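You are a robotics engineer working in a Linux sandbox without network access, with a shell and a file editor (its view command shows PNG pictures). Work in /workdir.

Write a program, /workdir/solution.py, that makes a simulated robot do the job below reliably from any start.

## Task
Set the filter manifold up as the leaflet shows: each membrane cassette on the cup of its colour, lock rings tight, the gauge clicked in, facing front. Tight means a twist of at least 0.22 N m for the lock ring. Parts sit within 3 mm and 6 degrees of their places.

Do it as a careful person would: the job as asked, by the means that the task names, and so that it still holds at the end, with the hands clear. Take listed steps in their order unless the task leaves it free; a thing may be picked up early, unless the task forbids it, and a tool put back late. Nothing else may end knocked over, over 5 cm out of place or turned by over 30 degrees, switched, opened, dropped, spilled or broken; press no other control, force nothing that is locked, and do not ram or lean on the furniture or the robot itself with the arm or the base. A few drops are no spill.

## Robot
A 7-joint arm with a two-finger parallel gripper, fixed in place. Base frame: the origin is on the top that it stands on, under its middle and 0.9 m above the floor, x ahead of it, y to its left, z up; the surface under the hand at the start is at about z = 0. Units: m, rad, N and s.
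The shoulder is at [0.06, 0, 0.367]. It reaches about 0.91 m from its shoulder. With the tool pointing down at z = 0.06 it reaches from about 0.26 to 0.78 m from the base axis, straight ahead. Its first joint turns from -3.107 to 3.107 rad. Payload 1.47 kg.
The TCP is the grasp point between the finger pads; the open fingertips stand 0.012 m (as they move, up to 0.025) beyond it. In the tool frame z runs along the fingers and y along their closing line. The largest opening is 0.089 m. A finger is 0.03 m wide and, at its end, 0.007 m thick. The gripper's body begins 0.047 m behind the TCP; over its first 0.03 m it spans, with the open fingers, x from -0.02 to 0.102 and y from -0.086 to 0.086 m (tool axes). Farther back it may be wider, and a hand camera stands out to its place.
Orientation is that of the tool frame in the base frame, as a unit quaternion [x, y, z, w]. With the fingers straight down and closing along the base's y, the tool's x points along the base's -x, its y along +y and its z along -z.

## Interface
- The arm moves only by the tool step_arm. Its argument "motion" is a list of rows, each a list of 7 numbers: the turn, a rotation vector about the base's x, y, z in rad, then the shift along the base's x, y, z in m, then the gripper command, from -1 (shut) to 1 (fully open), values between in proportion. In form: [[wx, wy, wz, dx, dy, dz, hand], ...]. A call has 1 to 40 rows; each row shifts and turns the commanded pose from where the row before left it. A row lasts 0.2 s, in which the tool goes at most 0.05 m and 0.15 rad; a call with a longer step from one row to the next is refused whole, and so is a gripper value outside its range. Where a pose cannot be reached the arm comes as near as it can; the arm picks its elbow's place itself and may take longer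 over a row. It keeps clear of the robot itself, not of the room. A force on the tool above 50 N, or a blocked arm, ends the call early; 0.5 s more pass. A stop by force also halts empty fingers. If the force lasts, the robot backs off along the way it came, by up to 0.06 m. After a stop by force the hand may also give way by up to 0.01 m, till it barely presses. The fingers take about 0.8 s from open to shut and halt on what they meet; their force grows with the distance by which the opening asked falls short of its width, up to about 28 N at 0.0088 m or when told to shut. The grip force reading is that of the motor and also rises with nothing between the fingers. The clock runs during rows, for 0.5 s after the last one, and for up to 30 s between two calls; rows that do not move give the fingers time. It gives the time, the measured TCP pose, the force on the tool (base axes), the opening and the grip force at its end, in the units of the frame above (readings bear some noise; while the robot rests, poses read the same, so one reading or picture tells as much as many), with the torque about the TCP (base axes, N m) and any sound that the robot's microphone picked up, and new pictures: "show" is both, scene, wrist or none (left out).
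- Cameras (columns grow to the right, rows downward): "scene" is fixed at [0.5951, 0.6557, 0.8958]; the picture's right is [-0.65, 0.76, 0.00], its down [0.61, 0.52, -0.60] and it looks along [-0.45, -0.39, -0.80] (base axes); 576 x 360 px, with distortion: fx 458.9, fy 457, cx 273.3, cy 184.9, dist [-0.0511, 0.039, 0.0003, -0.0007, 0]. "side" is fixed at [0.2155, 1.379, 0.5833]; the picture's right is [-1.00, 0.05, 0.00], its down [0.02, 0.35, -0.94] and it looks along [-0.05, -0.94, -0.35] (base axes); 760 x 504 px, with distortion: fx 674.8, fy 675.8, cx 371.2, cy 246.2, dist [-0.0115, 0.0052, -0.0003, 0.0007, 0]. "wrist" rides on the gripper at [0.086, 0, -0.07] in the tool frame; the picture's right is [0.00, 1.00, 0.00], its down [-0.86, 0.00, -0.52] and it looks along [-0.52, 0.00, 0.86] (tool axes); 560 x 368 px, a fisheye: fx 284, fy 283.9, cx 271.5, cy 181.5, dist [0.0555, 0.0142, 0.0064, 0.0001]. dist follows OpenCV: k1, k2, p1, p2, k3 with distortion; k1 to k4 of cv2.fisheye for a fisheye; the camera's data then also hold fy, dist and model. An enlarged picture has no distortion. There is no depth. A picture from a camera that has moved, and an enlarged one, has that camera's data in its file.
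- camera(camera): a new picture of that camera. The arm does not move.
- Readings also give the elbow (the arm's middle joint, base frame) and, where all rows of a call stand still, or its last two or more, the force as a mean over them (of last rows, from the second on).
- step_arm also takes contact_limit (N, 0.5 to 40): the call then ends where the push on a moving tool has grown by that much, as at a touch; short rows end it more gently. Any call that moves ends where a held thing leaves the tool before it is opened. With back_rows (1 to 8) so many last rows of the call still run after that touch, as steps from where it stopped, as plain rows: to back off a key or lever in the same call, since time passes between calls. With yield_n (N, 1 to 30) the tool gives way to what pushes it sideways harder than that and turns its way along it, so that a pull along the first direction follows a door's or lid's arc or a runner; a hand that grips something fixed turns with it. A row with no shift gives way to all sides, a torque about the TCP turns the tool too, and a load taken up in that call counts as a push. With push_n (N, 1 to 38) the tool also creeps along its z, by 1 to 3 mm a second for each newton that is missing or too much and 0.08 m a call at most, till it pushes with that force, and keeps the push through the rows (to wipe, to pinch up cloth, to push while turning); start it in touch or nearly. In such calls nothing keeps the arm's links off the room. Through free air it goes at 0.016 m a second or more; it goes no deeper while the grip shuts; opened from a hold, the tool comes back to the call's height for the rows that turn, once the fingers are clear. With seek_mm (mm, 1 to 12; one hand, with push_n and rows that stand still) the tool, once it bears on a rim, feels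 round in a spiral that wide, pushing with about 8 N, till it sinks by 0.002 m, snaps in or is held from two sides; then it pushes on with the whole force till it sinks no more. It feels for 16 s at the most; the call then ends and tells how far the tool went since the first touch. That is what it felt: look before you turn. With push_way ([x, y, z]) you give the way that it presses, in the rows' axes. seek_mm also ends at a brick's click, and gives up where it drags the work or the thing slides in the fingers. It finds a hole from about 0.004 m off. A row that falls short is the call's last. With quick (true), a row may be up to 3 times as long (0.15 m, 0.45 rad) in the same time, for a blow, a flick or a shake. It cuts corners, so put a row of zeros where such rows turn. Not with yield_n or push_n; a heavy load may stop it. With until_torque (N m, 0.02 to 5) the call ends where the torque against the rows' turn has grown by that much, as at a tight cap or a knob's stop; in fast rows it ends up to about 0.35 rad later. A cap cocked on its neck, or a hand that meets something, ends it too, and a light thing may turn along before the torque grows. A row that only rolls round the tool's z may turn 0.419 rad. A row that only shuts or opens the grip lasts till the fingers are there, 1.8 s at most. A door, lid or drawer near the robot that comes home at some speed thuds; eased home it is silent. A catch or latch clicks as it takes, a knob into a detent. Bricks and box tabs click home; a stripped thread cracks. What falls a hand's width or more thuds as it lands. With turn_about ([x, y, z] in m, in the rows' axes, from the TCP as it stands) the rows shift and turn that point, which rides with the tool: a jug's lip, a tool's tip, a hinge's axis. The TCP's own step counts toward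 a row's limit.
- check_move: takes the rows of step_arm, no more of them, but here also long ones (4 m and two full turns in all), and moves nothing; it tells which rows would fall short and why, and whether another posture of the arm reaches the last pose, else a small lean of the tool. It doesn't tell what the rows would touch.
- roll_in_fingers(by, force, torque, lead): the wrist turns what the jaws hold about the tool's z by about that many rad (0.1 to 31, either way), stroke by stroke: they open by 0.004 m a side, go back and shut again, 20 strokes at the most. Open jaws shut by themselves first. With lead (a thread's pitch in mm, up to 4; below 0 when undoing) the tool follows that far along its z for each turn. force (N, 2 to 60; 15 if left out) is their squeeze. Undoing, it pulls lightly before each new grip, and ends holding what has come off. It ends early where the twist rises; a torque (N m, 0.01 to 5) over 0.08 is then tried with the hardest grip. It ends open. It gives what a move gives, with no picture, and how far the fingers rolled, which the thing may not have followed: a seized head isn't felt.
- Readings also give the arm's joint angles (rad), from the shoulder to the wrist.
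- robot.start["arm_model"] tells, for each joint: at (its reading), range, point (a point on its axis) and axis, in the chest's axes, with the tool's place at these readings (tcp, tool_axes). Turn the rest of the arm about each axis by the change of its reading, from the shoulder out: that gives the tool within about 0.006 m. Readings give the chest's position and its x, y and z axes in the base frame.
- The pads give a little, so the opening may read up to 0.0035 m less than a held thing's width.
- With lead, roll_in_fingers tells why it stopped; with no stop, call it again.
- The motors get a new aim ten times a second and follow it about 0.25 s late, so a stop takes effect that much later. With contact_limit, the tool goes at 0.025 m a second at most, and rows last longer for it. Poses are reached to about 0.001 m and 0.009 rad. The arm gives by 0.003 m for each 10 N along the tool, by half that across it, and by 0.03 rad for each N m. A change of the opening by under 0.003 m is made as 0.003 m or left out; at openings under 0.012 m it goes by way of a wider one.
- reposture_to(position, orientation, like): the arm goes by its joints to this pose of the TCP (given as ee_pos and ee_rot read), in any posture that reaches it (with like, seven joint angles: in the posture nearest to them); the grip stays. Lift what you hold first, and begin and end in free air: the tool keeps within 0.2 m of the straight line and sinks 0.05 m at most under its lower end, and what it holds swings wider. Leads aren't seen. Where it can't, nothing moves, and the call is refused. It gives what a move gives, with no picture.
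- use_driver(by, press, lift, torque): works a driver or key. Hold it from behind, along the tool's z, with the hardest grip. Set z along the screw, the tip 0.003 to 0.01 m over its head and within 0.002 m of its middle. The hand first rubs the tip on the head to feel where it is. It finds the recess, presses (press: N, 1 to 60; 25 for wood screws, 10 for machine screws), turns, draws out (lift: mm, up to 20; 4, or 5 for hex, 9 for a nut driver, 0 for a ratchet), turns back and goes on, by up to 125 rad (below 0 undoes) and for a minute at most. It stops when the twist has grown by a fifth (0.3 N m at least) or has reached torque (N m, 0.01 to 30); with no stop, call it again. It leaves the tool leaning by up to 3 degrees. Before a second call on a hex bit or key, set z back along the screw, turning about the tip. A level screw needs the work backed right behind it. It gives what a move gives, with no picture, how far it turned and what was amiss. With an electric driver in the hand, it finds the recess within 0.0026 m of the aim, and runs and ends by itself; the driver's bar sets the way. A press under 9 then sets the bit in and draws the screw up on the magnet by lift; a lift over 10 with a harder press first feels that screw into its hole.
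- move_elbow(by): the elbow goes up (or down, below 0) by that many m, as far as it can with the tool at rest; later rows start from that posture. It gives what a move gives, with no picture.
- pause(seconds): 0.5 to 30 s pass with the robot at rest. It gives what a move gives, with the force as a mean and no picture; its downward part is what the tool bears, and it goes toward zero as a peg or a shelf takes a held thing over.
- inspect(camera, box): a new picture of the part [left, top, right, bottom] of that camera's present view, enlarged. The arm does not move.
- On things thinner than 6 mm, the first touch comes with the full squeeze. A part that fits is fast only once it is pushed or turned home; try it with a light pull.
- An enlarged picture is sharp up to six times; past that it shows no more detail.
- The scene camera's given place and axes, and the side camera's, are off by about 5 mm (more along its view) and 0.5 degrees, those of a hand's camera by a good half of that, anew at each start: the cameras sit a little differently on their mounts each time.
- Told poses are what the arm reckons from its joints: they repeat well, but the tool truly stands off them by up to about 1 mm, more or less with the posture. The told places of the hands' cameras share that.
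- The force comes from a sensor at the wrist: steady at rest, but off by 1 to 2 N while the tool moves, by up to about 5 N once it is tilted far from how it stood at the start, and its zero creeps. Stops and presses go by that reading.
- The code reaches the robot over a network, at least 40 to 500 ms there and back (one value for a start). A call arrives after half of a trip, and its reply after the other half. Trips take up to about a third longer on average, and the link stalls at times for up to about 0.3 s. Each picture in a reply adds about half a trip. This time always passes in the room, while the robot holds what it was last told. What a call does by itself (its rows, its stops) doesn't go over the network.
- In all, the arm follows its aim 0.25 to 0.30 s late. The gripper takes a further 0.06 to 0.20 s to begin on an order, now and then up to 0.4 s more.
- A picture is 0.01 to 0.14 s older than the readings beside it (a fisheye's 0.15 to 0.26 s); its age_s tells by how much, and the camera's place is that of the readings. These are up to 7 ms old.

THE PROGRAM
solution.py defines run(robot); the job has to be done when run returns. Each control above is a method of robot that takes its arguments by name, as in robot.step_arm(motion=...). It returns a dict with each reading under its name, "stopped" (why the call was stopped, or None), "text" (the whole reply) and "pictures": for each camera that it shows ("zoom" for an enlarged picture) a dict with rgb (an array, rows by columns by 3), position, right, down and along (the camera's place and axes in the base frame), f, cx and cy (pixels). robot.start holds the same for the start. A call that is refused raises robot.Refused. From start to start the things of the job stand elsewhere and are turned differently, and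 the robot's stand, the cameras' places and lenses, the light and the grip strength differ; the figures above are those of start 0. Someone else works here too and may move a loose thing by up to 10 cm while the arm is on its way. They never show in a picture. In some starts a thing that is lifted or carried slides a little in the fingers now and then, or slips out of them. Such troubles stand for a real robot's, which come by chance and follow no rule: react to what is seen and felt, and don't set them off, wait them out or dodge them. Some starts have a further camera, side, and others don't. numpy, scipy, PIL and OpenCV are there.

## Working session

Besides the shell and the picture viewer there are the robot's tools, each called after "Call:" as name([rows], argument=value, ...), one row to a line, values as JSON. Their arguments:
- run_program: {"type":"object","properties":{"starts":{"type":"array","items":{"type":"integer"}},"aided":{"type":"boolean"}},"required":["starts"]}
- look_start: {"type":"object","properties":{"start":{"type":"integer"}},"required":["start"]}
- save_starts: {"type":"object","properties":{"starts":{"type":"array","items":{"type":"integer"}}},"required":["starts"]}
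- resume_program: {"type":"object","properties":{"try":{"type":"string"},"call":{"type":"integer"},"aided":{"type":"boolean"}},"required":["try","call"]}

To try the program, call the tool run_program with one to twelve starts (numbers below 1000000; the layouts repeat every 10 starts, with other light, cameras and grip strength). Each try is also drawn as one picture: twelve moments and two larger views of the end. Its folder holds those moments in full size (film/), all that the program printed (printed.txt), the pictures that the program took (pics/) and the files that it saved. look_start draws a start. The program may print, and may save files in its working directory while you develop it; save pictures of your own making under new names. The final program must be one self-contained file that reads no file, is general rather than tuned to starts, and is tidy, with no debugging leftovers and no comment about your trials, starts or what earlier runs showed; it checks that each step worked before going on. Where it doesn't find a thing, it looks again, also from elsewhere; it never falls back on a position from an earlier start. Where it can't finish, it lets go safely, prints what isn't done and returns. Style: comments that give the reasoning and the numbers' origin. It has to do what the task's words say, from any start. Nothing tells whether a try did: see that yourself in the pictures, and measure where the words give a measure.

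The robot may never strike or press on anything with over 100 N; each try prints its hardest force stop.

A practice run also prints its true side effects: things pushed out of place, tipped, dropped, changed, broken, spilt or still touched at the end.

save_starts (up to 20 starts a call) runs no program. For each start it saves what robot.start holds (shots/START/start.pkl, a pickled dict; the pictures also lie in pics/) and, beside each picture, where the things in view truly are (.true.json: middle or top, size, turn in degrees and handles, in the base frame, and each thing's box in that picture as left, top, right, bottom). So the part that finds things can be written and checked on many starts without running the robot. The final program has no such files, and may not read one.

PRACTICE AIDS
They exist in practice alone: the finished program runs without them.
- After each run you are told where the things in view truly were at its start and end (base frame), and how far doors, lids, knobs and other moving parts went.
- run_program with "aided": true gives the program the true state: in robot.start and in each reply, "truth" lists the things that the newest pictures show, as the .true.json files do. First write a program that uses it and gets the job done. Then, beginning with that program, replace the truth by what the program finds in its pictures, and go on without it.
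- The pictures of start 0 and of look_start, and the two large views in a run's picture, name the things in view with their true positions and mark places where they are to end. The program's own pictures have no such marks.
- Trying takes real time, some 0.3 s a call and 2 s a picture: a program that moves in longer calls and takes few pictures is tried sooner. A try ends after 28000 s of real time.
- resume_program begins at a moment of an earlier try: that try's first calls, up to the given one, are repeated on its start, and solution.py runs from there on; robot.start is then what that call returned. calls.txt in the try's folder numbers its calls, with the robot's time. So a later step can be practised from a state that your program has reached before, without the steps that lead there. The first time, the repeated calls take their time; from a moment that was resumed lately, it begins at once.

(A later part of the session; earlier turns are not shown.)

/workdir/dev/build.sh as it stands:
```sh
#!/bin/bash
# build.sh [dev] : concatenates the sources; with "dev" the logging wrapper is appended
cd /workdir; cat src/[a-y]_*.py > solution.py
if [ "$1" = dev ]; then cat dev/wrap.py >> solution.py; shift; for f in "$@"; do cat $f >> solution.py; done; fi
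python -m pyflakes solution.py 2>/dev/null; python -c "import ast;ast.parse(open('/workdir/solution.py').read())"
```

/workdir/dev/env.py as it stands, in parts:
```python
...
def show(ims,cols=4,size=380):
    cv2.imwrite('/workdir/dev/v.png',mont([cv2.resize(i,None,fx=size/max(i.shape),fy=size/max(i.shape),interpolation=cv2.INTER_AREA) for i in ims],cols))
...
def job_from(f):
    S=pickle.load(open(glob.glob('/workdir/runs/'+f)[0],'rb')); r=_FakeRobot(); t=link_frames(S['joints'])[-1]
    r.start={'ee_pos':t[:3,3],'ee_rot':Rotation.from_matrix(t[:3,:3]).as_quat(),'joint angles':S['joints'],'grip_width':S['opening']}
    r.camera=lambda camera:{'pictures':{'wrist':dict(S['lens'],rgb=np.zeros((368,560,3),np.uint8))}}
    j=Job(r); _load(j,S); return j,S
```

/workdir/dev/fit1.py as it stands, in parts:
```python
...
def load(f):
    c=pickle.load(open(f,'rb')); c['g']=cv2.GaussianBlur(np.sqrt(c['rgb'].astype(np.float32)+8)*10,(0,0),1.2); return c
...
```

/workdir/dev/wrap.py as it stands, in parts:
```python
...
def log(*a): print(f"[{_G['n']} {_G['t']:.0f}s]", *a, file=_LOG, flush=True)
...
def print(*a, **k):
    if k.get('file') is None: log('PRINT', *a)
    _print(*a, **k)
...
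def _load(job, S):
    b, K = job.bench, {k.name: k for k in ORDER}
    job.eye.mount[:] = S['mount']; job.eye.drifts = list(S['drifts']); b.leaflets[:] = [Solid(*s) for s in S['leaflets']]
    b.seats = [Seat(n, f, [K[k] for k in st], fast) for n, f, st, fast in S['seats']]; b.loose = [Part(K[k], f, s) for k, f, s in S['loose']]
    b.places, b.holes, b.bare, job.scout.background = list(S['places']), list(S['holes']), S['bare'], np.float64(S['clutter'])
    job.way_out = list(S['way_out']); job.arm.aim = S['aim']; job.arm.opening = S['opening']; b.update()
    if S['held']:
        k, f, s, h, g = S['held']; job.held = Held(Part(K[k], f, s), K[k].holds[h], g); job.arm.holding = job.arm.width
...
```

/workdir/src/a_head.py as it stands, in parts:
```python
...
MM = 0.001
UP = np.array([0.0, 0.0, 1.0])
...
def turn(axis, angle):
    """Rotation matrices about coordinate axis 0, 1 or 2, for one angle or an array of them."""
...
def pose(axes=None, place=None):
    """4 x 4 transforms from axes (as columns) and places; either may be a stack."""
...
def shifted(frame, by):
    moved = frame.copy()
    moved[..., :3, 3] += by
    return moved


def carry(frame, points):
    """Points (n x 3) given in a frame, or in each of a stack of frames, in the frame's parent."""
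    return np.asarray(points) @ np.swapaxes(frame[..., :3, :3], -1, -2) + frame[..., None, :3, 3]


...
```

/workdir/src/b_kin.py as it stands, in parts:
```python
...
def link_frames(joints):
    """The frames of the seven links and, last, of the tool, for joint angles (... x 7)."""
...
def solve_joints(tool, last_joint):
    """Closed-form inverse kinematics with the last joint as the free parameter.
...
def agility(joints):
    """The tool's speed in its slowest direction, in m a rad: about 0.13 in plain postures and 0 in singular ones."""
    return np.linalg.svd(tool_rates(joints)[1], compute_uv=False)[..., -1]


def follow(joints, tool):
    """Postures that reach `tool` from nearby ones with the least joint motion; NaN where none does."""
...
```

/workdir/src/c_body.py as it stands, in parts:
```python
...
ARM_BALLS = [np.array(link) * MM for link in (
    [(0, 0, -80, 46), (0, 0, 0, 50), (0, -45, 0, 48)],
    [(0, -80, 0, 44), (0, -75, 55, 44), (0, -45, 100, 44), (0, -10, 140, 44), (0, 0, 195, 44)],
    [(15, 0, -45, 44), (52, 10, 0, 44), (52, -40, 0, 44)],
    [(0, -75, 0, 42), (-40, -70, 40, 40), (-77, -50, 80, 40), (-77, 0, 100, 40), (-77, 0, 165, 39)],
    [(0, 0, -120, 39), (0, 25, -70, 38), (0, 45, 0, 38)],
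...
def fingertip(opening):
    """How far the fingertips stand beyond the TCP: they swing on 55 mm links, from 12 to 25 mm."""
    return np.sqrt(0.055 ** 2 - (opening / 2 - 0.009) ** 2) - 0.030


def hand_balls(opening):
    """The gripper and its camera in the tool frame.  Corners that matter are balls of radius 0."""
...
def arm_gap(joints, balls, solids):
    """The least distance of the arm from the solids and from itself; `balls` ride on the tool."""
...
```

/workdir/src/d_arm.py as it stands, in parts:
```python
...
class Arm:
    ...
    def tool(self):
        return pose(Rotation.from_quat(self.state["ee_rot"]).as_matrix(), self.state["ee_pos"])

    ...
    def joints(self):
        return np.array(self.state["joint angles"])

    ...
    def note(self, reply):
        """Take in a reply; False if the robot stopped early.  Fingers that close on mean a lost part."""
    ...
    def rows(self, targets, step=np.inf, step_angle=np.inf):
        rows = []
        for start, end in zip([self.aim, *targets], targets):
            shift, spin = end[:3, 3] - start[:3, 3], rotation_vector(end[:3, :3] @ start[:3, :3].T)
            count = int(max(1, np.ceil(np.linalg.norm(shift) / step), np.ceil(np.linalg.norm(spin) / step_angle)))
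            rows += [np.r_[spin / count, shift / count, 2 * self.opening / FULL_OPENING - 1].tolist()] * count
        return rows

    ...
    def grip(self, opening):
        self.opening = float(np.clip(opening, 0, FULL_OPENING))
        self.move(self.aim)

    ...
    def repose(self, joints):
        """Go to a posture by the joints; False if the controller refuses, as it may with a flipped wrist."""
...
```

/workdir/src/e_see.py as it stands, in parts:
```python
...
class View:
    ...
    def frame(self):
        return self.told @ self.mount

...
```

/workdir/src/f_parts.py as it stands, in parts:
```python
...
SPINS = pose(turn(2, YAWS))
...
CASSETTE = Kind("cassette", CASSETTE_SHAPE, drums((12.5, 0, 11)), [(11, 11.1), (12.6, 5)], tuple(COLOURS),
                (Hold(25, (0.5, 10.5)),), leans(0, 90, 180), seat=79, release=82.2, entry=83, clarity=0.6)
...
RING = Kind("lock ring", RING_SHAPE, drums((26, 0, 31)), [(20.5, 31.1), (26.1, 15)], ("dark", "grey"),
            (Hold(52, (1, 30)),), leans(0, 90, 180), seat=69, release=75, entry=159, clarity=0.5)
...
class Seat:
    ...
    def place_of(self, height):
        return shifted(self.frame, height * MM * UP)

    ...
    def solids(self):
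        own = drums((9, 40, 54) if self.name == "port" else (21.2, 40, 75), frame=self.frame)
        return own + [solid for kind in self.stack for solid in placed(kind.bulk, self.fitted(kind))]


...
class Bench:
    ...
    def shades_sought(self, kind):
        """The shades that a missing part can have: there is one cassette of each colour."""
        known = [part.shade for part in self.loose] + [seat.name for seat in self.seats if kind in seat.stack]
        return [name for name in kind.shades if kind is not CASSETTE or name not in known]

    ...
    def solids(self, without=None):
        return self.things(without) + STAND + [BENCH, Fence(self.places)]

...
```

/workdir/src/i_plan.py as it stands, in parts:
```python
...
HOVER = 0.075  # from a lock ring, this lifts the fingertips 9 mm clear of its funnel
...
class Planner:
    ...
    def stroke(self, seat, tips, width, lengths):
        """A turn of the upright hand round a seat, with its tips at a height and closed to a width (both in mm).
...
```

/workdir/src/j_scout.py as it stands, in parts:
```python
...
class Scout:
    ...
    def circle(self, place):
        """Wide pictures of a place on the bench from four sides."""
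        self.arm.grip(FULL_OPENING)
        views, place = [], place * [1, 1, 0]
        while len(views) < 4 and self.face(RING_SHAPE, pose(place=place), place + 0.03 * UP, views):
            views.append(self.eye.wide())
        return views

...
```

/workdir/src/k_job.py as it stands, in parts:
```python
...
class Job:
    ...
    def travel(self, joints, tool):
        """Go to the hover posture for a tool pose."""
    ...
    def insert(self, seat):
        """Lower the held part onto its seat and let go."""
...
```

View /workdir/dev/v.png

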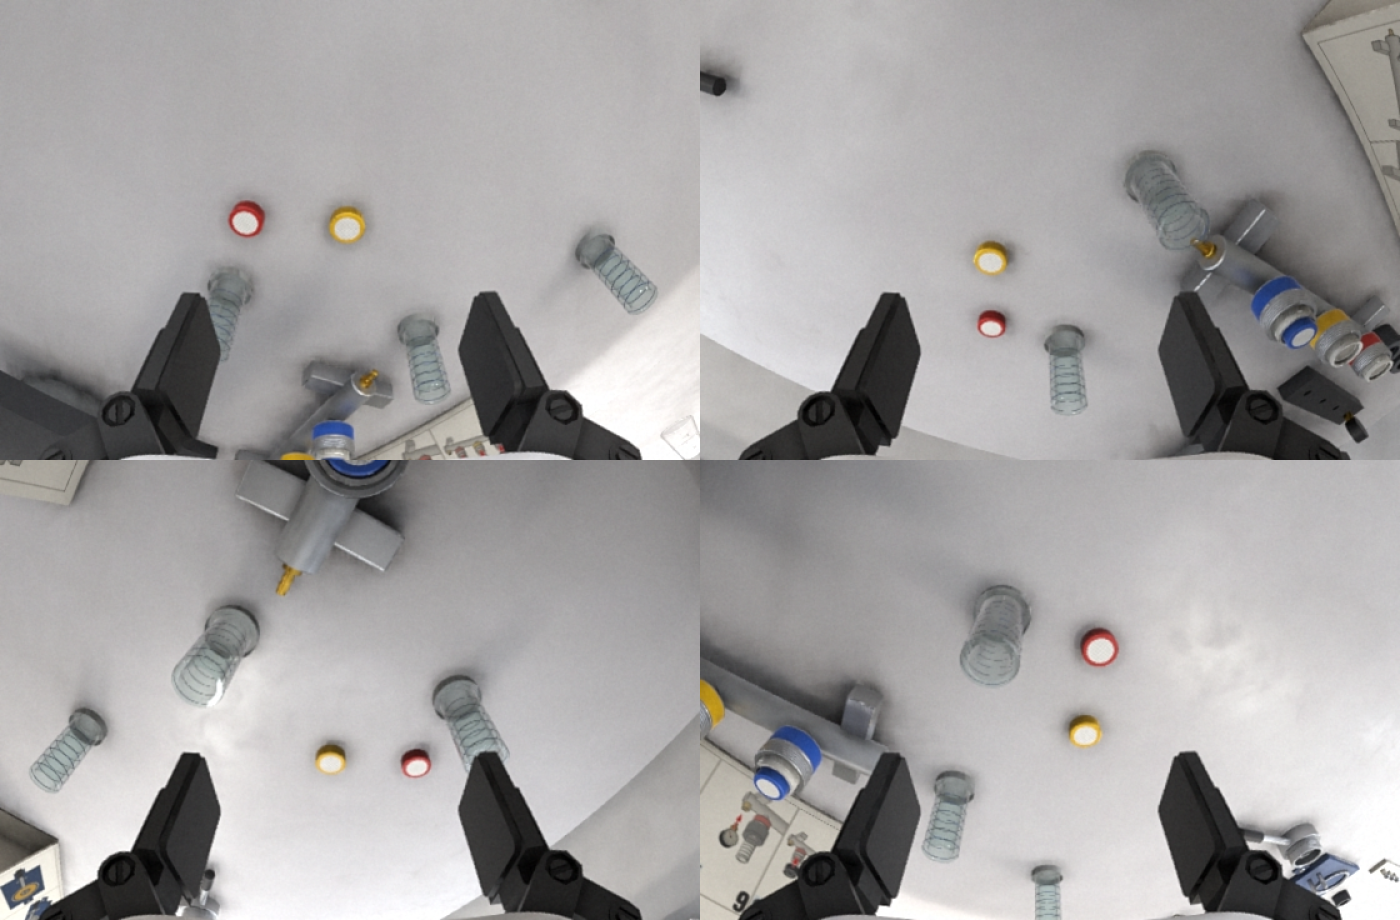

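```bash
cd /workdir; cat > dev/t.py <<'E'
exec(open('/workdir/dev/env.py').read())
j,S=job_from('037_start44/r0291.pkl')
print([(p.kind.name,p.shade) for p in j.bench.loose], j.bench.shades_sought(CASSETTE))
E
python dev/t.py; grep -v "fit g/\|TRUTH\|   fit " runs/037_start46/log.txt | cut -c1-200 | sed -n '/=== fit lock/,$p' | head -90
```

```text
[('cassette', 'red'), ('lock ring', 'grey'), ('lock ring', 'grey'), ('lock ring', 'grey'), ('gauge', 'yellow'), ('funnel', 'grey'), ('funnel', 'grey'), ('funnel', 'grey')] []
[417 647s] === fit lock ring blue
[417 647s] transfer lock ring lean 15 width 52 cost 0.3 seat (5s)
[422 662s] travel True dev 0.01 (1s)
[427 668s] go_in short 0.4 F [0.1, -0.5, 0.1] miss [ 0.4 -0.2] (0s)
[428 670s] squeeze w 0.0512 F [0.2, -0.6, 0.0] (0s)
[432 674s]    locate_held [92] q 0.80 moved [-0.5  0.3  0.4] tilt 0.2 lock ring err [ 0.3 -0.6  0.8] truetilt 0 (1s)
[436 681s] travel True dev 0.03 (0s)
[438 682s]    locate_held [93] q 0.73 moved [ 0. -0.  0.] tilt 0.0 lock ring err [0.7 0.2 0.4] truetilt 0 (1s)
[442 692s]    step_arm stop: stopped in row 32: the force on the tool changed by as much  heard None F [0.3, 0.8, -1.7] z 0.1161
[442 692s] go_in short 1.7 F [0.3, 0.8, -1.7] miss [-0.   0.3] (0s)
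[448 699s] look_on blue lock ring sits True lock ring grey mid [242.6 166.6  90.4] tilt 0.2 lock ring err [ 0.6 -0.4  0.4] truetilt 0 local [-0.2  0.1 74.7] (0s)
[449 700s] stroke 135 (3s)
[450 706s] travel True dev 0.01 (0s)
[455 713s] go_in short -0.0 F [0.1, -0.4, -0.3] miss [-0.2 -0.8] (0s)
[457 715s] squeeze w 0.0512 F [0.3, 0.9, 0.6] (0s)
[462 726s] squeeze w 0.0512 F [-0.1, -0.4, -0.3] (0s)
[467 736s] squeeze w 0.0512 F [-0.6, -1.0, 0.7] (0s)
[472 747s] squeeze w 0.0512 F [-0.2, -0.6, -0.4] (0s)
[477 758s] squeeze w 0.0512 F [0.0, -0.5, 0.5] (0s)
[482 769s] squeeze w 0.0512 F [0.6, 0.4, -0.4] (0s)
[487 781s] squeeze w 0.0512 F [-0.3, -0.2, 0.8] (0s)
[492 792s] squeeze w 0.0512 F [-0.5, -0.8, 0.6] (0s)
[497 802s] squeeze w 0.0512 F [0.3, -0.1, 0.1] (0s)
[498 803s]    step_arm stop: stopped in row 3: the torque grew by the amount asked; the c heard None F [-0.1, 0.1, 0.5] z 0.1154
[505 809s] screw 0.38999999999999996 0.00:0.00 -2.36:0.04 0.00:0.00 2.36:0.00 0.00:-0.02 -2.36:0.02 0.00:-0.01 2.36:-0.01 0.00:-0.01 -2.36:0.01 0.00:0.00 2.36:-0.01 0.00:0.00 -2.36:-0.02 0.00:-0.01 2.
[509 814s] look_on blue lock ring sits True lock ring grey mid [242.4 166.7  84.7] tilt 0.2 lock ring err [ 0.4 -0.3  0.7] truetilt 0 local [ 0.3  0.1 69. ] (0s)
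[509 814s] === fit lock ring yellow
[509 814s] transfer lock ring lean 15 width 52 cost 0.3 seat (9s)
[513 830s] travel True dev 0.00 (0s)
[518 836s] go_in short 0.1 F [-0.1, -0.5, 0.0] miss [ 0.6 -0.6] (0s)
[519 837s] squeeze w 0.0516 F [-0.3, 0.0, 0.0] (0s)
[523 842s]    locate_held [99] q 0.85 moved [-0.2  0.3  0.3] tilt 0.5 lock ring err [ 0.6 -0.2  1.4] truetilt 0 (1s)
[532 866s] travel True dev 0.09 (5s)
[534 867s]    locate_held [100] q 0.76 moved [-0.1  0.   0. ] tilt 0.1 lock ring err [ 0.4 -0.5  0.5] truetilt 0 (1s)
[538 877s] go_in short 2.1 F [-0.5, -1.9, -1.2] miss [-0.3 -0.1] (0s)
[545 884s] look_on yellow lock ring sits True lock ring grey mid [232.   77.6  90.5] tilt 0.2 lock ring err [ 1.  -0.4  0.5] truetilt 0 local [-0.3  0.5 74.9] (0s)
[546 886s] stroke 135 (5s)
[550 899s] travel True dev 0.06 (0s)
[555 906s] go_in short -0.1 F [0.0, -0.4, -0.5] miss [-0.3 -0.5] (0s)
[557 908s] squeeze w 0.052 F [0.1, -0.2, -0.2] (0s)
[562 919s] squeeze w 0.052 F [-0.3, 0.5, -0.2] (0s)
[567 930s] squeeze w 0.052 F [-0.3, 0.1, -0.3] (0s)
[572 940s] squeeze w 0.052 F [-0.5, -0.5, 0.3] (0s)
[577 950s] squeeze w 0.052 F [-0.2, 0.7, -0.1] (0s)
[582 961s] squeeze w 0.052 F [-0.2, 0.2, -0.6] (0s)
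[587 972s] squeeze w 0.052 F [-0.3, -0.7, 1.0] (0s)
[592 982s] squeeze w 0.052 F [0.0, 0.2, -0.4] (0s)
[597 993s] squeeze w 0.052 F [0.1, 2.6, 1.4] (0s)
[598 995s]    step_arm stop: stopped in row 7: the torque grew by the amount asked; the c heard None F [-2.5, 0.1, 3.7] z 0.1154
[608 1004s] screw 0.3633333333333333 0.00:-0.01 -2.36:-0.05 0.00:-0.01 2.36:0.00 0.00:0.00 -2.36:-0.03 0.00:0.00 2.36:-0.01 0.00:-0.01 -2.36:-0.05 0.00:0.00 2.36:-0.01 0.00:-0.01 -2.36:0.02 0.00:0.00 
[612 1009s] look_on yellow lock ring sits True lock ring grey mid [231.3  77.8  84.8] tilt 0.3 lock ring err [ 0.3 -0.2  0.8] truetilt 0 local [ 0.  -0.6 69.2] (0s)
[612 1009s] === fit lock ring red
[612 1009s] transfer lock ring lean 30 width 52 cost 0.4 seat (10s)
[616 1026s] travel True dev 0.03 (0s)
[621 1033s] go_in short 0.8 F [-0.4, 0.1, -0.5] miss [ 0.1 -0.6] (0s)
[622 1034s] squeeze w 0.0516 F [-0.3, -0.3, -0.5] (0s)
[626 1039s]    locate_held [106] q 0.74 moved [-0.1 -0.1 -0.1] tilt 0.2 lock ring err [-0.1 -0.9  0.8] truetilt 0 (1s)
[629 1044s] travel True dev 0.03 (0s)
[631 1045s]    locate_held [107] q 0.73 moved [0.  0.2 0. ] tilt 0.2 lock ring err [0.8 0.1 0.8] truetilt 0 (1s)
[635 1055s]    step_arm stop: stopped in row 32: the force on the tool changed by as much  heard None F [-0.9, 0.2, -0.3] z 0.1092
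[635 1055s] go_in short 1.9 F [-0.9, 0.2, -0.3] miss [ 0.1 -0.3] (0s)
[636 1056s]    step_arm stop: stopped in row 2: the force on the tool changed by as much a heard None F [-0.7, -0.1, -0.2] z 0.1091
[642 1063s] look_on red lock ring sits True lock ring grey mid [220.2 -11.6  90.6] tilt 0.2 lock ring err [0.2 0.4 0.6] truetilt 0 local [ 0.1  0.1 75.1] (0s)
[643 1065s] stroke 135 (2s)
[648 1081s] REFUSED reposture_to it found no way there; nothing moved ([-0.77, 0.22, 0.95, 2.36, 2.13, -1.18, -1.43], [-1.56, 0.91, 1.99, 2.41, 2.09, -1.21, -1.45])
[650 1083s] REFUSED reposture_to it found no way there; nothing moved ([-1.09, 0.54, 1.03, 2.14, 1.87, -1.03, -1.68], [-1.6, 1.08, 2.06, 2.93, 2.15, -1.18, -1.41])
[652 1088s] travel True dev 0.64 (7s)
[653 1088s] stroke 90 (1s)
[654 1088s] REFUSED reposture_to it found no way there; nothing moved ([-2.12, 0.5, 2.35, 2.83, 2.61, -0.75, -2.05], [-1.63, 1.03, 2.07, 2.93, 2.17, -1.14, -1.19])
[656 1090s] travel True dev 0.71 (0s)
[657 1090s] stroke 90 (1s)
[658 1090s] REFUSED reposture_to it found no way there; nothing moved ([-2.22, 0.44, 2.42, 2.82, 2.68, -0.72, -1.9], [-1.63, 1.03, 2.07, 2.93, 2.17, -1.14, -0.92])
[660 1092s] travel True dev 0.80 (0s)
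[661 1092s] stroke 90 (1s)
[662 1092s] REFUSED reposture_to it found no way there; nothing moved ([-2.31, 0.41, 2.46, 2.8, 2.74, -0.71, -1.72], [-1.63, 1.03, 2.07, 2.93, 2.17, -1.14, -0.66])
[664 1095s] travel True dev 0.82 (0s)
[665 1095s] stroke 60 (1s)
[666 1095s] REFUSED reposture_to it found no way there; nothing moved ([-2.33, 0.41, 2.48, 2.8, 2.75, -0.7, -1.48], [-1.67, 0.95, 2.1, 2.92, 2.21, -1.08, -0.46])
[668 1098s] travel True dev 0.75 (0s)
[669 1098s] stroke 60 (1s)
[670 1098s] REFUSED reposture_to it found no way there; nothing moved ([-2.32, 0.4, 2.47, 2.8, 2.75, -0.7, -1.21], [-1.67, 0.95, 2.1, 2.92, 2.21, -1.08, -0.2])
[672 1100s] travel True dev 0.77 (0s)
[673 1100s] stroke 60 (1s)
[674 1100s] REFUSED reposture_to it found no way there; nothing moved ([-2.34, 0.4, 2.48, 2.8, 2.76, -0.7, -0.96], [-1.78, 0.94, 2.57, 2.38, 2.69, -1.6, 1.62])
[676 1105s] REFUSED reposture_to it found no way there; nothing moved ([-1.65, 1.01, 2.33, 2.48, 2.26, -1.17, 1.54], [-1.72, 0.88, 2.12, 2.9, 2.26, -1.02, 1.83])
[678 1108s] travel True dev 0.62 (1s)
[679 1108s] stroke 60 (0s)
[680 1108s] REFUSED reposture_to it found no way there; nothing moved ([-2.25, 0.44, 2.42, 2.81, 2.7, -0.72, 1.21], [-1.81, 0.76, 2.17, 2.88, 2.35, -0.93, 1.97])
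[682 1110s] travel True dev 0.61 (0s)
[683 1110s] PRINT lock ring (red): the hand found no way down onto the seat
```

```bash
cd /workdir; python - <<'E'
import sys; sys.path.insert(0,'dev'); from sub import sub
sub('f','''        known = [part.shade for part in self.loose] + [seat.name for seat in self.seats if kind in seat.stack]
''','''        known = [part.shade for part in self.loose if part.kind is kind]
        known += [seat.name for seat in self.seats if kind in seat.stack]
''')
E
ls runs/037_start46/ | grep -v "^v" | head -40; sed -n 640,660p runs/037_start46/calls.txt | cut -c1-200
cat > dev/x1.py <<'E'
def experiment(robot):
    S = pickle.load(open('/workdir/runs/037_start46/r0683.pkl', 'rb'))
    job = Job(robot); _load(job, S); arm = job.arm
    seat = job.bench.seats[2]
    log(seat.name, seat.frame[:3,3]*1000, arm.joints.round(2).tolist(), arm.tool[:3,3]*1000)
    tools = seat.place_of(RING.seat + 24) @ SPINS[::-1] @ pose(turn(1, np.pi), fingertip(52 * MM) * UP)
    k = int(np.argmin([np.abs(t[:3,:3]-arm.tool[:3,:3]).max() for t in tools]))
    log('k', k)
    for d in range(-12, 13, 2):
        path = [shifted(tools[(k + i) % 24], HOVER * UP) for i in (range(0, d + 1) if d >= 0 else range(0, d - 1, -1))]
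        a = robot.check_move(motion=arm.rows(path))['text']
        b = robot.check_move(motion=arm.rows(path + [tools[(k + d) % 24]]))['text']
        log(d, 'camera dir', np.round(np.degrees(np.arctan2(path[-1][1,0], path[-1][0,0]))), '\n  A', a[:300], '\n  B', b[:400])
E
dev/build.sh dev dev/x1.py
```

```text
calls.txt
film
film.png
fits.pkl
log.txt
noway0705.pkl
noway0708.pkl
pics
printed.txt
r0683.pkl
r0741.pkl
r0752.pkl
r0760.pkl
r0768.pkl
r0776.pkl
r0784.pkl
r0792.pkl
r0800.pkl
r0808.pkl
s0143.pkl
s0174.pkl
s0204.pkl
s0234.pkl
s0263.pkl
s0290.pkl
s0321.pkl
s0353.pkl
s0383.pkl
s0417.pkl
s0509.pkl
s0612.pkl
s0695.pkl
s0751.pkl
s0759.pkl
s0767.pkl
s0775.pkl
s0783.pkl
s0791.pkl
s0799.pkl
s0807.pkl
640 1077.2 s reposture_to
641 1079.2 s reposture_to
642 1081.1 s reposture_to
643 1083.4 s reposture_to
644 1083.5 s check_move
645 1087.7 s step_arm
646 1087.8 s check_move
647 1088.9 s check_move
648 1090.2 s step_arm
649 1090.2 s check_move
650 1091.2 s check_move
651 1092.5 s step_arm
652 1092.6 s check_move
653 1093.7 s check_move
654 1095.1 s step_arm
655 1095.2 s check_move
656 1096.3 s check_move
657 1097.8 s step_arm
658 1097.8 s check_move
659 1098.7 s check_move
660 1100.1 s step_arm
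```

Call:
resume_program(try="037_start46", call=683, aided=true)

```text
start 46: the program ran to its end; ended at 1130 s after 27 calls; force stops 0; side effects: none; picture: runs/038_start46/film.png
truly, at the start (base frame, m): filter manifold middle [0.232, 0.087, 0.038], turned -97.0 degrees; filter support middle [0.108, -0.162, 0.023], turned -114.0 degrees; blue membrane cassette middle [0.196, 0.379, 0.006], turned -78.0 degrees; filter funnel middle [0.243, 0.307, 0.038], turned -98.0 degrees; filter support middle [0.084, -0.217, 0.023], turned -114.0 degrees; yellow membrane cassette middle [0.256, 0.434, 0.006], turned -104.0 degrees; filter funnel middle [0.361, 0.415, 0.038], turned -92.0 degrees; filter support middle [0.06, -0.272, 0.023], turned -114.0 degrees; red membrane cassette middle [0.097, 0.258, 0.006], turned -119.0 degrees; filter funnel middle [0.226, 0.501, 0.038], turned -79.0 degrees; lock ring middle [0.376, -0.169, 0.016], turned -65.0 degrees; lock ring middle [0.214, -0.18, 0.016], turned -74.0 degrees; lock ring middle [0.223, -0.315, 0.016], turned -99.0 degrees; vacuum gauge middle [0.036, -0.327, 0.04], turned -114.0 degrees; filter manifold leaflet middle [0.482, 0.125, 0.133], turned -76.0 degrees
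truly, at the end (base frame, m): filter manifold middle [0.232, 0.088, 0.038], turned -97.0 degrees; filter support middle [0.22, -0.012, 0.066], turned -1.0 degrees; blue membrane cassette middle [0.242, 0.167, 0.084], turned -86.0 degrees; filter funnel middle [0.22, -0.012, 0.121], turned 120.0 degrees; filter support middle [0.231, 0.077, 0.066], turned -1.0 degrees; yellow membrane cassette middle [0.231, 0.078, 0.084], turned -179.0 degrees; filter funnel middle [0.231, 0.078, 0.121], turned -99.0 degrees; filter support middle [0.242, 0.167, 0.066], turned 74.0 degrees; red membrane cassette middle [0.22, -0.012, 0.084], turned 66.0 degrees; filter funnel middle [0.242, 0.167, 0.121], turned -117.0 degrees; lock ring middle [0.242, 0.167, 0.084], turned -4.0 degrees; lock ring middle [0.22, -0.012, 0.09], turned -37.0 degrees; lock ring middle [0.231, 0.078, 0.084], turned -143.0 degrees; vacuum gauge middle [0.036, -0.327, 0.04], turned -114.0 degrees; filter manifold leaflet middle [0.482, 0.125, 0.133], turned -76.0 degrees; stem holder middle [0.072, -0.244, 0.01], turned -114.0 degrees
```

```bash
cd /workdir; cut -c1-420 runs/038_start46/log.txt
```

```text
[1 0s] red [220.  -11.5   0. ] [-1.18, 0.18, 0.94, 2.33, -0.04, 1.4, -0.19] [320.8 -52.7 205.2]
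[1 0s] k 3
[3 0s] -12 camera dir -157.0 
  A every row is in reach 
  B every row is in reach
[5 0s] -10 camera dir 173.0 
  A every row is in reach 
  B every row is in reach
[7 0s] -8 camera dir 143.0 
  A every row is in reach 
  B every row is in reach
[9 0s] -6 camera dir 113.0 
  A every row is in reach 
  B every row is in reach
[11 0s] -4 camera dir 83.0 
  A every row is in reach 
  B every row is in reach
[13 0s] -2 camera dir 53.0 
  A every row is in reach 
  B every row is in reach
[15 0s] 0 camera dir 23.0 
  A every row is in reach 
  B every row is in reach
[17 0s] 2 camera dir -7.0 
  A would fall short: row 2, 3 (row 2: the arm would meet the robot's body; short by 0.0 m and 0.07 rad; another posture of the arm reaches the last pose) 
  B would fall short: row 2, 3, 4 (row 2: the arm would meet the robot's body; short by 0.0 m and 0.07 rad; another posture of the arm reaches the last pose)
[19 0s] 4 camera dir -37.0 
  A would fall short: row 2, 3, 4, 5 (row 2: the arm would meet the robot's body; short by 0.0 m and 0.07 rad; no clear posture reaches the last pose from here; it does with the tool turned by [-0.175, 0.122, -0.157] rad about the base axes) 
  B would fall short: row 2, 3, 4, 5, 6 (row 2: the arm would meet the robot's body; short by 0.0 m and 0.07 rad; another posture of the arm reaches the last pose)
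[21 0s] 6 camera dir -67.0 
  A would fall short: row 2, 3, 4, 5, 6, 7 (row 2: the arm would meet the robot's body; short by 0.0 m and 0.07 rad; no clear posture reaches the last pose from here; it does with the tool turned by [-0.209, 0.035, -0.157] rad about the base axes) 
  B would fall short: row 2, 3, 4, 5, 6, 7, 8 (row 2: the arm would meet the robot's body; short by 0.0 m and 0.07 rad; another posture of the arm reaches the last pose)
[23 0s] 8 camera dir -97.0 
  A would fall short: row 2, 3, 4, 5, 6, 7, 8, 9 (row 2: the arm would meet the robot's body; short by 0.0 m and 0.07 rad; another posture of the arm reaches the last pose) 
  B would fall short: row 2, 3, 4, 5, 6, 7, 8, 9, 10 (row 2: the arm would meet the robot's body; short by 0.0 m and 0.07 rad; another posture of the arm reaches the last pose)
[25 0s] 10 camera dir -127.0 
  A would fall short: row 2, 3, 4, 5, 6, 7, 8, 9, 10, 11 (row 2: the arm would meet the robot's body; short by 0.0 m and 0.07 rad; another posture of the arm reaches the last pose) 
  B would fall short: row 2, 3, 4, 5, 6, 7, 8, 9, 10, 11, 12 (row 2: the arm would meet the robot's body; short by 0.0 m and 0.07 rad; another posture of the arm reaches the last pose)
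[27 0s] 12 camera dir -157.0 
  A would fall short: row 2, 3, 4, 5, 6, 7, 8, 9, 10, 11, 12, 13 (row 2: the arm would meet the robot's body; short by 0.0 m and 0.07 rad; another posture of the arm reaches the last pose) 
  B would fall short: row 2, 3, 4, 5, 6, 7, 8, 9, 10, 11, 12, 13, 14 (row 2: the arm would meet the robot's body; short by 0.0 m and 0.07 rad; another posture of the arm reaches the last pose)
[27 0s] cpu 1.856969813 real 1620.8145906925201
```

```bash
cd /workdir
cat > dev/x1.py <<'E'
def J(a): return np.round(a,2).tolist()
def experiment(robot):
    S = pickle.load(open('/workdir/runs/037_start46/s0695.pkl', 'rb'))
    job = Job(robot); _load(job, S); arm = job.arm; arm.aim = arm.tool; job.way_out = []
    seat = job.bench.seats[2]
    log(seat.name, seat.frame[:3,3]*1000, J(arm.joints), arm.tool[:3,3]*1000)
    tools = seat.place_of(RING.seat + 24) @ SPINS[::-1] @ pose(turn(1, np.pi), fingertip(52 * MM) * UP)
    arm.grip(0.064)
    start, angle, joints = job.planner.stroke(seat, RING.seat + 24, 52, [12, 9, 6, 4, 2])
    log(J(joints), job.travel(joints, start), J(arm.joints))
    k = int(np.argmin([np.abs(t[:3,:3]-arm.tool[:3,:3]).max() for t in tools]))
    def cm(path): return robot.check_move(motion=arm.rows(path))['text'][:200]
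    log('k', k, 'camera dir', np.round(np.degrees(np.arctan2(start[1,0], start[0,0]))))
    log('down', cm([shifted(start, h * UP) for h in (0.06,0.05,0.04,0.03,0.02,0.01,0)]))
    log('down1', cm([start]))
    for d in (-9,-6,-3,3,6,9,12):
        path = [shifted(tools[(k + i) % 24], HOVER * UP) for i in (range(0, d + 1) if d >= 0 else range(0, d - 1, -1))]
        log(d, 'camera dir', np.round(np.degrees(np.arctan2(path[-1][1,0], path[-1][0,0]))), '\n  A', cm(path), '\n  B', cm(path + [shifted(tools[(k + d) % 24], h*UP) for h in (0.05,0.03,0.02,0.01,0)]))
    log('stroke', cm([start] + [tools[(k+i)%24] for i in range(1,13)]))
    q = arm.joints
    for h in (0.075,0.05,0.03,0.02,0.01,0):
        q = follow(q, shifted(start, h*UP)); log(h, J(q), arm_gap(q[None], hand_balls(0.064), job.bench.solids())*1000, agility(q))
E
dev/build.sh dev dev/x1.py
```

```text
(no output)
```

Call:
resume_program(try="037_start46", call=683, aided=true)

```text
start 46: the program ran to its end; ended at 1144 s after 26 calls; force stops 0; side effects: none; picture: runs/039_start46/film.png
truly, at the start (base frame, m): filter manifold middle [0.232, 0.087, 0.038], turned -97.0 degrees; filter support middle [0.108, -0.162, 0.023], turned -114.0 degrees; blue membrane cassette middle [0.196, 0.379, 0.006], turned -78.0 degrees; filter funnel middle [0.243, 0.307, 0.038], turned -98.0 degrees; filter support middle [0.084, -0.217, 0.023], turned -114.0 degrees; yellow membrane cassette middle [0.256, 0.434, 0.006], turned -104.0 degrees; filter funnel middle [0.361, 0.415, 0.038], turned -92.0 degrees; filter support middle [0.06, -0.272, 0.023], turned -114.0 degrees; red membrane cassette middle [0.097, 0.258, 0.006], turned -119.0 degrees; filter funnel middle [0.226,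 0.501, 0.038], turned -79.0 degrees; lock ring middle [0.376, -0.169, 0.016], turned -65.0 degrees; lock ring middle [0.214, -0.18, 0.016], turned -74.0 degrees; lock ring middle [0.223, -0.315, 0.016], turned -99.0 degrees; vacuum gauge middle [0.036, -0.327, 0.04], turned -114.0 degrees; filter manifold leaflet middle [0.482, 0.125, 0.133], turned -76.0 degrees
truly, at the end (base frame, m): filter manifold middle [0.232, 0.088, 0.038], turned -97.0 degrees; blue membrane cassette middle [0.242, 0.167, 0.084], turned -86.0 degrees; filter funnel middle [0.22, -0.012, 0.121], turned 120.0 degrees; yellow membrane cassette middle [0.231, 0.078, 0.084], turned -179.0 degrees; filter funnel middle [0.231, 0.078, 0.121], turned -99.0 degrees; red membrane cassette middle [0.22, -0.012, 0.084], turned 66.0 degrees; filter funnel middle [0.242, 0.167, 0.121], turned -117.0 degrees; lock ring middle [0.242, 0.167, 0.084], turned -4.0 degrees; lock ring middle [0.22, -0.012, 0.09], turned -37.0 degrees; lock ring middle [0.231, 0.078, 0.084], turned -143.0 degrees; vacuum gauge middle [0.036, -0.327, 0.04], turned -114.0 degrees; filter manifold leaflet middle [0.482, 0.125, 0.133], turned -76.0 degrees; stem holder middle [0.072, -0.244, 0.01], turned -114.0 degrees
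```

```bash
cd /workdir; cut -c1-300 runs/039_start46/log.txt
```

```text
[1 0s] red [219.6 -11.6   0. ] [-1.18, 0.18, 0.94, 2.33, -0.04, 1.4, -0.19] [320.8 -52.7 205.2]
[2 1129s] stroke 135 (2s)
[7 1139s] REFUSED reposture_to it found no way there; nothing moved ([-1.38, 1.47, 2.28, 2.88, 2.17, -1.05, -1.18], [-1.6, 1.08, 2.06, 2.94, 2.15, -1.18, -1.41])
[9 1142s] travel True dev 0.67 (2s)
[9 1142s] [-1.6, 1.08, 2.06, 2.94, 2.15, -1.18, -1.41] True [-2.13, 0.5, 2.34, 2.83, 2.62, -0.75, -2.08]
[9 1142s] k 6 camera dir -22.0
[10 1142s] down would fall short: row 7 (row 7: the arm would meet the robot's body; short by 0.01 m and 0.0 rad; another posture of the arm reaches the last pose)
[11 1142s] down1 would fall short: row 1 (row 1: the arm would meet the robot's body; short by 0.011 m and 0.0 rad; another posture of the arm reaches the last pose)
[13 1142s] -9 camera dir 113.0 
  A would fall short: row 5, 6, 7, 8, 9, 10 (row 5: the arm would meet the robot's body; short by 0.0 m and 0.07 rad; another posture of the arm reaches the last pose) 
  B would fall short: row 5, 6, 7, 8, 9, 10, 11, 12, 13, 14, 15 (row 5: the arm would meet the robot's body; short by 0.0 m and 0.07 rad; another posture of the arm reaches the last pose)
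[15 1142s] -6 camera dir 68.0 
  A would fall short: row 5, 6, 7 (row 5: the arm would meet the robot's body; short by 0.0 m and 0.07 rad; another posture of the arm reaches the last pose) 
  B would fall short: row 5, 6, 7, 8, 9, 10, 11, 12 (row 5: the arm would meet the robot's body; short by 0.0 m and 0.07 rad; another posture of the arm reaches the last pose)
[17 1142s] -3 camera dir 23.0 
  A every row is in reach 
  B would fall short: row 6, 7, 8, 9 (row 6: the arm would meet the robot's body; short by 0.008 m and 0.0 rad; another posture of the arm reaches the last pose)
[19 1142s] 3 camera dir -67.0 
  A every row is in reach 
  B would fall short: row 9 (row 9: the arm would meet the robot's body; short by 0.009 m and 0.0 rad; another posture of the arm reaches the last pose)
[21 1142s] 6 camera dir -112.0 
  A every row is in reach 
  B would fall short: row 12 (row 12: the arm would meet the robot's body; short by 0.006 m and 0.0 rad; another posture of the arm reaches the last pose)
[23 1142s] 9 camera dir -157.0 
  A every row is in reach 
  B would fall short: row 13, 14, 15 (row 13: the arm would meet the robot's body; short by 0.012 m and 0.0 rad; no clear posture reaches the last pose from here; it does with the tool turned by [-0.105, 
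[25 1142s] 12 camera dir 158.0 
  A would fall short: row 11, 12, 13 (row 11: the arm would meet the robot's body; short by 0.0 m and 0.14 rad; no clear posture reaches the last pose from here; it does with the tool turned by [-0.244, 0 
  B would fall short: row 11, 12, 13, 14, 15, 16, 17, 18 (row 11: the arm would meet the robot's body; short by 0.0 m and 0.14 rad; no clear posture reaches the last pose from here; it does with the tool 
[26 1142s] stroke would fall short: row 1, 2, 3, 4, 5, 6, 7, 8, 9, 10, 11, 12, 13 (row 1: the arm would meet the robot's body; short by 0.011 m and 0.0 rad; no clear posture reaches the last pose from here; it does wit
[26 1142s] 0.075 [-2.13, 0.5, 2.35, 2.83, 2.62, -0.75, -2.08] [55.7] 0.07664176420648215
[26 1142s] 0.05 [-2.08, 0.4, 2.27, 2.85, 2.61, -0.63, -2.09] [56.2] 0.06087453239027129
[26 1142s] 0.03 [-2.01, 0.3, 2.17, 2.85, 2.62, -0.52, -2.12] [57.5] 0.044992229206851884
[26 1142s] 0.02 [-1.95, 0.25, 2.1, 2.85, 2.64, -0.47, -2.15] [57.5] 0.03574917272871395
[26 1142s] 0.01 [-1.86, 0.2, 1.98, 2.85, 2.68, -0.41, -2.2] [57.5] 0.025785574786223803
[26 1142s] 0 [-1.66, 0.15, 1.77, 2.84, 2.72, -0.36, -2.25] [57.5] 0.017215573900497303
[26 1142s] cpu 4.496320159 real 30.52076745033264
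```

```bash
cd /workdir; cat > dev/x1.py <<'E'
def J(a): return np.round(a,2).tolist()
def experiment(robot):
    S = pickle.load(open('/workdir/runs/037_start46/s0695.pkl', 'rb'))
    job = Job(robot); _load(job, S); arm = job.arm; arm.aim = arm.tool; job.way_out = []
    seat = job.bench.seats[2]
    tools = seat.place_of(RING.seat + 24) @ SPINS[::-1] @ pose(turn(1, np.pi), fingertip(52 * MM) * UP)
    arm.grip(0.064)
    start, angle, joints = job.planner.stroke(seat, RING.seat + 24, 52, [12, 9, 6, 4, 2])
    log(J(joints), job.travel(joints, start), J(arm.joints))
    k = int(np.argmin([np.abs(t[:3,:3]-arm.tool[:3,:3]).max() for t in tools]))
    def cm(path): return robot.check_move(motion=arm.rows(path))['text'][:160]
    hover = shifted(start, HOVER*UP); balls = hand_balls(0.064); solids = job.bench.solids()
    def elbow(q): return link_frames(q)[3][:3,3]
    def info(q): return f'{J(q)} elbow {elbow(q)*1000} gap {arm_gap(q[None], balls, solids)[0]*1000:.0f} ag {agility(q):.3f}'
    log('goal', info(joints)); log('now', info(arm.joints))
    # the self-motion towards the goal and beyond
    for q7 in np.arange(-2.0, -1.1, 0.1):
        Q = solve_joints(hover, q7); Q = Q[np.isfinite(Q).all(1)]
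        if not len(Q): continue
        q = min(Q, key=lambda q: np.abs(q - arm.joints).max())
        ok = arm.repose(q); log('repose', info(q), ok, J(arm.joints))
        if ok: log('      stroke', cm([start] + [tools[(k+i)%24] for i in range(1,10)]))
    for i in range(4):
        try:
            r = robot.move_elbow(by=-0.04); arm.note(r); log('elbow', info(arm.joints), r['text'][:100], (arm.tool-hover)[:3,3]*1000)
        except robot.Refused: break
        log('      stroke', cm([start] + [tools[(k+i)%24] for i in range(1,10)]))
E
dev/build.sh dev dev/x1.py
```

```text
(no output)
```

Call:
resume_program(try="037_start46", call=683, aided=true)

```text
start 46: the program ran to its end; ended at 1178 s after 49 calls; force stops 0; side effects: none; picture: runs/040_start46/film.png
truly, at the start (base frame, m): filter manifold middle [0.232, 0.087, 0.038], turned -97.0 degrees; filter support middle [0.108, -0.162, 0.023], turned -114.0 degrees; blue membrane cassette middle [0.196, 0.379, 0.006], turned -78.0 degrees; filter funnel middle [0.243, 0.307, 0.038], turned -98.0 degrees; filter support middle [0.084, -0.217, 0.023], turned -114.0 degrees; yellow membrane cassette middle [0.256, 0.434, 0.006], turned -104.0 degrees; filter funnel middle [0.361, 0.415, 0.038], turned -92.0 degrees; filter support middle [0.06, -0.272, 0.023], turned -114.0 degrees; red membrane cassette middle [0.097, 0.258, 0.006], turned -119.0 degrees; filter funnel middle [0.226, 0.501, 0.038], turned -79.0 degrees; lock ring middle [0.376, -0.169, 0.016], turned -65.0 degrees; lock ring middle [0.214, -0.18, 0.016], turned -74.0 degrees; lock ring middle [0.223, -0.315, 0.016], turned -99.0 degrees; vacuum gauge middle [0.036, -0.327, 0.04], turned -114.0 degrees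; filter manifold leaflet middle [0.482, 0.125, 0.133], turned -76.0 degrees
truly, at the end (base frame, m): filter manifold middle [0.232, 0.088, 0.038], turned -97.0 degrees; blue membrane cassette middle [0.242, 0.167, 0.084], turned -86.0 degrees; filter funnel middle [0.22, -0.012, 0.121], turned 120.0 degrees; yellow membrane cassette middle [0.231, 0.078, 0.084], turned -179.0 degrees; filter funnel middle [0.231, 0.078, 0.121], turned -99.0 degrees; red membrane cassette middle [0.22, -0.012, 0.084], turned 66.0 degrees; filter funnel middle [0.242, 0.167, 0.121], turned -117.0 degrees; lock ring middle [0.242, 0.167, 0.084], turned -4.0 degrees; lock ring middle [0.22, -0.012, 0.09], turned -37.0 degrees; lock ring middle [0.231, 0.078, 0.084], turned -143.0 degrees; vacuum gauge middle [0.036, -0.327, 0.04], turned -114.0 degrees; filter manifold leaflet middle [0.482, 0.125, 0.133], turned -76.0 degrees; stem holder middle [0.072, -0.244, 0.01], turned -114.0 degrees
```

```bash
cd /workdir; cut -c1-300 runs/040_start46/log.txt
```

```text
[2 1129s] stroke 135 (1s)
[8 1145s] REFUSED reposture_to it found no way there; nothing moved ([-0.8, 0.44, 1.11, 2.64, 2.2, -1.31, -1.53], [-1.62, 1.14, 2.32, 2.79, 2.4, -1.39, -1.5])
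[12 1151s] REFUSED reposture_to it found no way there; nothing moved ([0.13, -0.11, 0.24, 2.79, 2.5, -1.11, -1.85], [-0.74, 0.48, 1.16, 2.86, 2.33, -1.15, -1.63])
[15 1153s] REFUSED reposture_to it found no way there; nothing moved ([0.11, 0.24, 0.29, 2.8, 2.55, -0.94, -1.98], [-1.6, 1.08, 2.06, 2.94, 2.15, -1.18, -1.41])
[18 1157s] REFUSED reposture_to it found no way there; nothing moved ([-1.11, 0.48, 1.47, 2.78, 2.29, -1.31, -1.98], [-1.65, 1.08, 2.21, 2.86, 2.3, -1.26, -1.5])
[22 1163s] REFUSED reposture_to it found no way there; nothing moved ([0.05, 0.02, 0.21, 2.82, 2.58, -0.96, -2.01], [-0.83, 0.55, 1.19, 2.88, 2.37, -1.08, -1.71])
[23 1163s] travel False dev 1.85 (6s)
[23 1163s] [-1.6, 1.08, 2.06, 2.94, 2.15, -1.18, -1.41] False [0.05, 0.02, 0.21, 2.82, 2.58, -0.96, -2.01]
[23 1163s] goal [-1.6, 1.08, 2.06, 2.94, 2.15, -1.18, -1.41] elbow [  98.9 -247.6  527.6] gap 56 ag 0.098
[23 1163s] now [0.05, 0.02, 0.21, 2.82, 2.58, -0.96, -2.01] elbow [115.4  13.7 659.1] gap 32 ag 0.104
[24 1165s] repose [1.08, -0.54, -0.84, 2.84, 2.56, -0.78, -2.0] elbow [  37.7 -125.   636.2] gap 5 ag 0.079 True [1.1, -0.55, -0.84, 2.84, 2.54, -0.78, -1.97]
[25 1165s]       stroke every row is in reach
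[26 1166s] repose [1.17, -0.6, -0.89, 2.85, 2.49, -0.82, -1.9] elbow [  43.  -143.8  627.1] gap 1 ag 0.082 True [1.17, -0.61, -0.89, 2.85, 2.48, -0.82, -1.89]
[27 1166s]       stroke every row is in reach
[28 1167s] repose [1.25, -0.67, -0.93, 2.87, 2.42, -0.86, -1.8] elbow [  49.8 -163.7  615.4] gap -3 ag 0.087 True [1.24, -0.67, -0.93, 2.87, 2.42, -0.86, -1.8]
[29 1167s]       stroke every row is in reach
[30 1168s] repose [1.33, -0.76, -0.97, 2.88, 2.35, -0.92, -1.7] elbow [  58.5 -184.7  600.5] gap -5 ag 0.091 True [1.32, -0.74, -0.96, 2.88, 2.36, -0.91, -1.71]
[31 1168s]       stroke every row is in reach
[32 1169s] repose [1.4, -0.85, -1.01, 2.9, 2.28, -1.0, -1.6] elbow [  69.6 -206.5  581.2] gap -7 ag 0.095 True [1.38, -0.82, -1.0, 2.9, 2.3, -0.97, -1.62]
[33 1169s]       stroke every row is in reach
[34 1170s] repose [1.47, -0.96, -1.05, 2.92, 2.21, -1.09, -1.5] elbow [  83.6 -228.6  556.1] gap -7 ag 0.097 True [1.45, -0.92, -1.03, 2.91, 2.24, -1.05, -1.54]
[35 1170s]       stroke every row is in reach
[36 1171s] repose [1.55, -1.09, -1.08, 2.94, 2.14, -1.2, -1.4] elbow [ 100.9 -249.8  523.6] gap -7 ag 0.098 True [1.52, -1.04, -1.07, 2.93, 2.16, -1.15, -1.44]
[37 1171s]       stroke every row is in reach
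[38 1172s] repose [1.63, -1.25, -1.12, 2.96, 2.07, -1.33, -1.3] elbow [ 121.8 -267.7  481.5] gap -6 ag 0.098 True [1.59, -1.18, -1.1, 2.95, 2.1, -1.27, -1.34]
[39 1172s]       stroke every row is in reach
[40 1174s] repose [1.7, -1.43, -1.15, 2.98, 2.01, -1.5, -1.2] elbow [ 145.6 -278.5  428. ] gap -4 ag 0.097 True [1.66, -1.34, -1.13, 2.97, 2.04, -1.41, -1.25]
[41 1174s]       stroke every row is in reach
[42 1175s] elbow [1.71, -1.45, -1.15, 2.98, 2.0, -1.52, -1.19] elbow [ 148.7 -278.7  422.3] gap -5 ag 0.097 time_s: 1174.6
ee_pos: [0.2195, -0.0117, 0.1902]
ee_rot: [0.981, -0.192, 0.001, 0.001]
wrist_force:  [-0.1 -0.1 -0.1]
[43 1175s]       stroke every row is in reach
[44 1176s] elbow [1.76, -1.58, -1.17, 3.0, 1.97, -1.63, -1.13] elbow [ 162.3 -278.9  386. ] gap -7 ag 0.095 time_s: 1175.7
ee_pos: [0.2196, -0.0119, 0.1903]
ee_rot: [0.981, -0.192, 0.001, 0.001]
wrist_force:  [-0.  -0.3 -0. ]
[45 1176s]       stroke every row is in reach
[46 1177s] elbow [1.77, -1.6, -1.17, 3.0, 1.96, -1.65, -1.12] elbow [ 164.9 -278.2  380.2] gap -7 ag 0.095 time_s: 1176.7
ee_pos: [0.2195, -0.0116, 0.1902]
ee_rot: [0.981, -0.192, 0.001, 0.0]
wrist_force: [- [-0.1 -0.  -0.1]
[47 1177s]       stroke every row is in reach
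[48 1178s] elbow [1.77, -1.6, -1.17, 3.0, 1.96, -1.65, -1.12] elbow [ 164.9 -278.2  380.2] gap -7 ag 0.095 time_s: 1177.7
ee_pos: [0.2196, -0.0117, 0.1902]
ee_rot: [0.981, -0.192, 0.001, 0.001]
wrist_force:  [-0.  -0.1 -0.1]
[49 1178s]       stroke every row is in reach
[49 1178s] cpu 8.051252619 real 64.70407700538635
```

```bash
cd /workdir; ls runs/040_start46/film start0/pics; cat > dev/t.py <<'E'
exec(open('/workdir/dev/env.py').read())
def ov(png,js,q,k=2):
    c=json.load(open(js)); im=cv2.resize(cv2.imread(png),None,fx=k,fy=k,interpolation=cv2.INTER_CUBIC); raw=im.copy()
    R=np.array([c['right'],c['down'],c['along']]); p=np.array(c['position'])
    fr=link_frames(np.array(q)); cols=[(0,0,255),(0,255,0),(255,0,0),(0,255,255),(255,0,255),(255,255,0)]
    for f,b,col in zip(fr,ARM_BALLS,cols):
        for P,r in zip(carry(f,b[:,:3]),b[:,3]):
            l=R@(P-p); u=l[:2]/l[2]*c['f']+[c['cx'],c['cy']]
            cv2.circle(im,tuple(int(a*k) for a in u),int(r/l[2]*c['f']*k),col,1,cv2.LINE_AA)
    return im
q=[1.152, -0.215, 0.12, 2.382, 0.031, 0.972, -1.89]
a=ov('start0/pics/000_scene.png','start0/pics/000_scene.json',q); b=ov('start0/pics/000_side.png','start0/pics/000_side.json',q)
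show([a,b],1,1100)
E
python dev/t.py
```

```text
runs/040_start46/film:
00_1126s.png
01_1126s.png
02_1126s.png
03_1126s.png
04_1126s.png
05_1126s.png
06_1178s.png
07_1178s.png
08_1178s.png
09_1178s.png
10_1178s.png
11_1178s.png

start0/pics:
000_scene.json
000_scene.png
000_side.json
000_side.png
000_wrist.json
000_wrist.png
```

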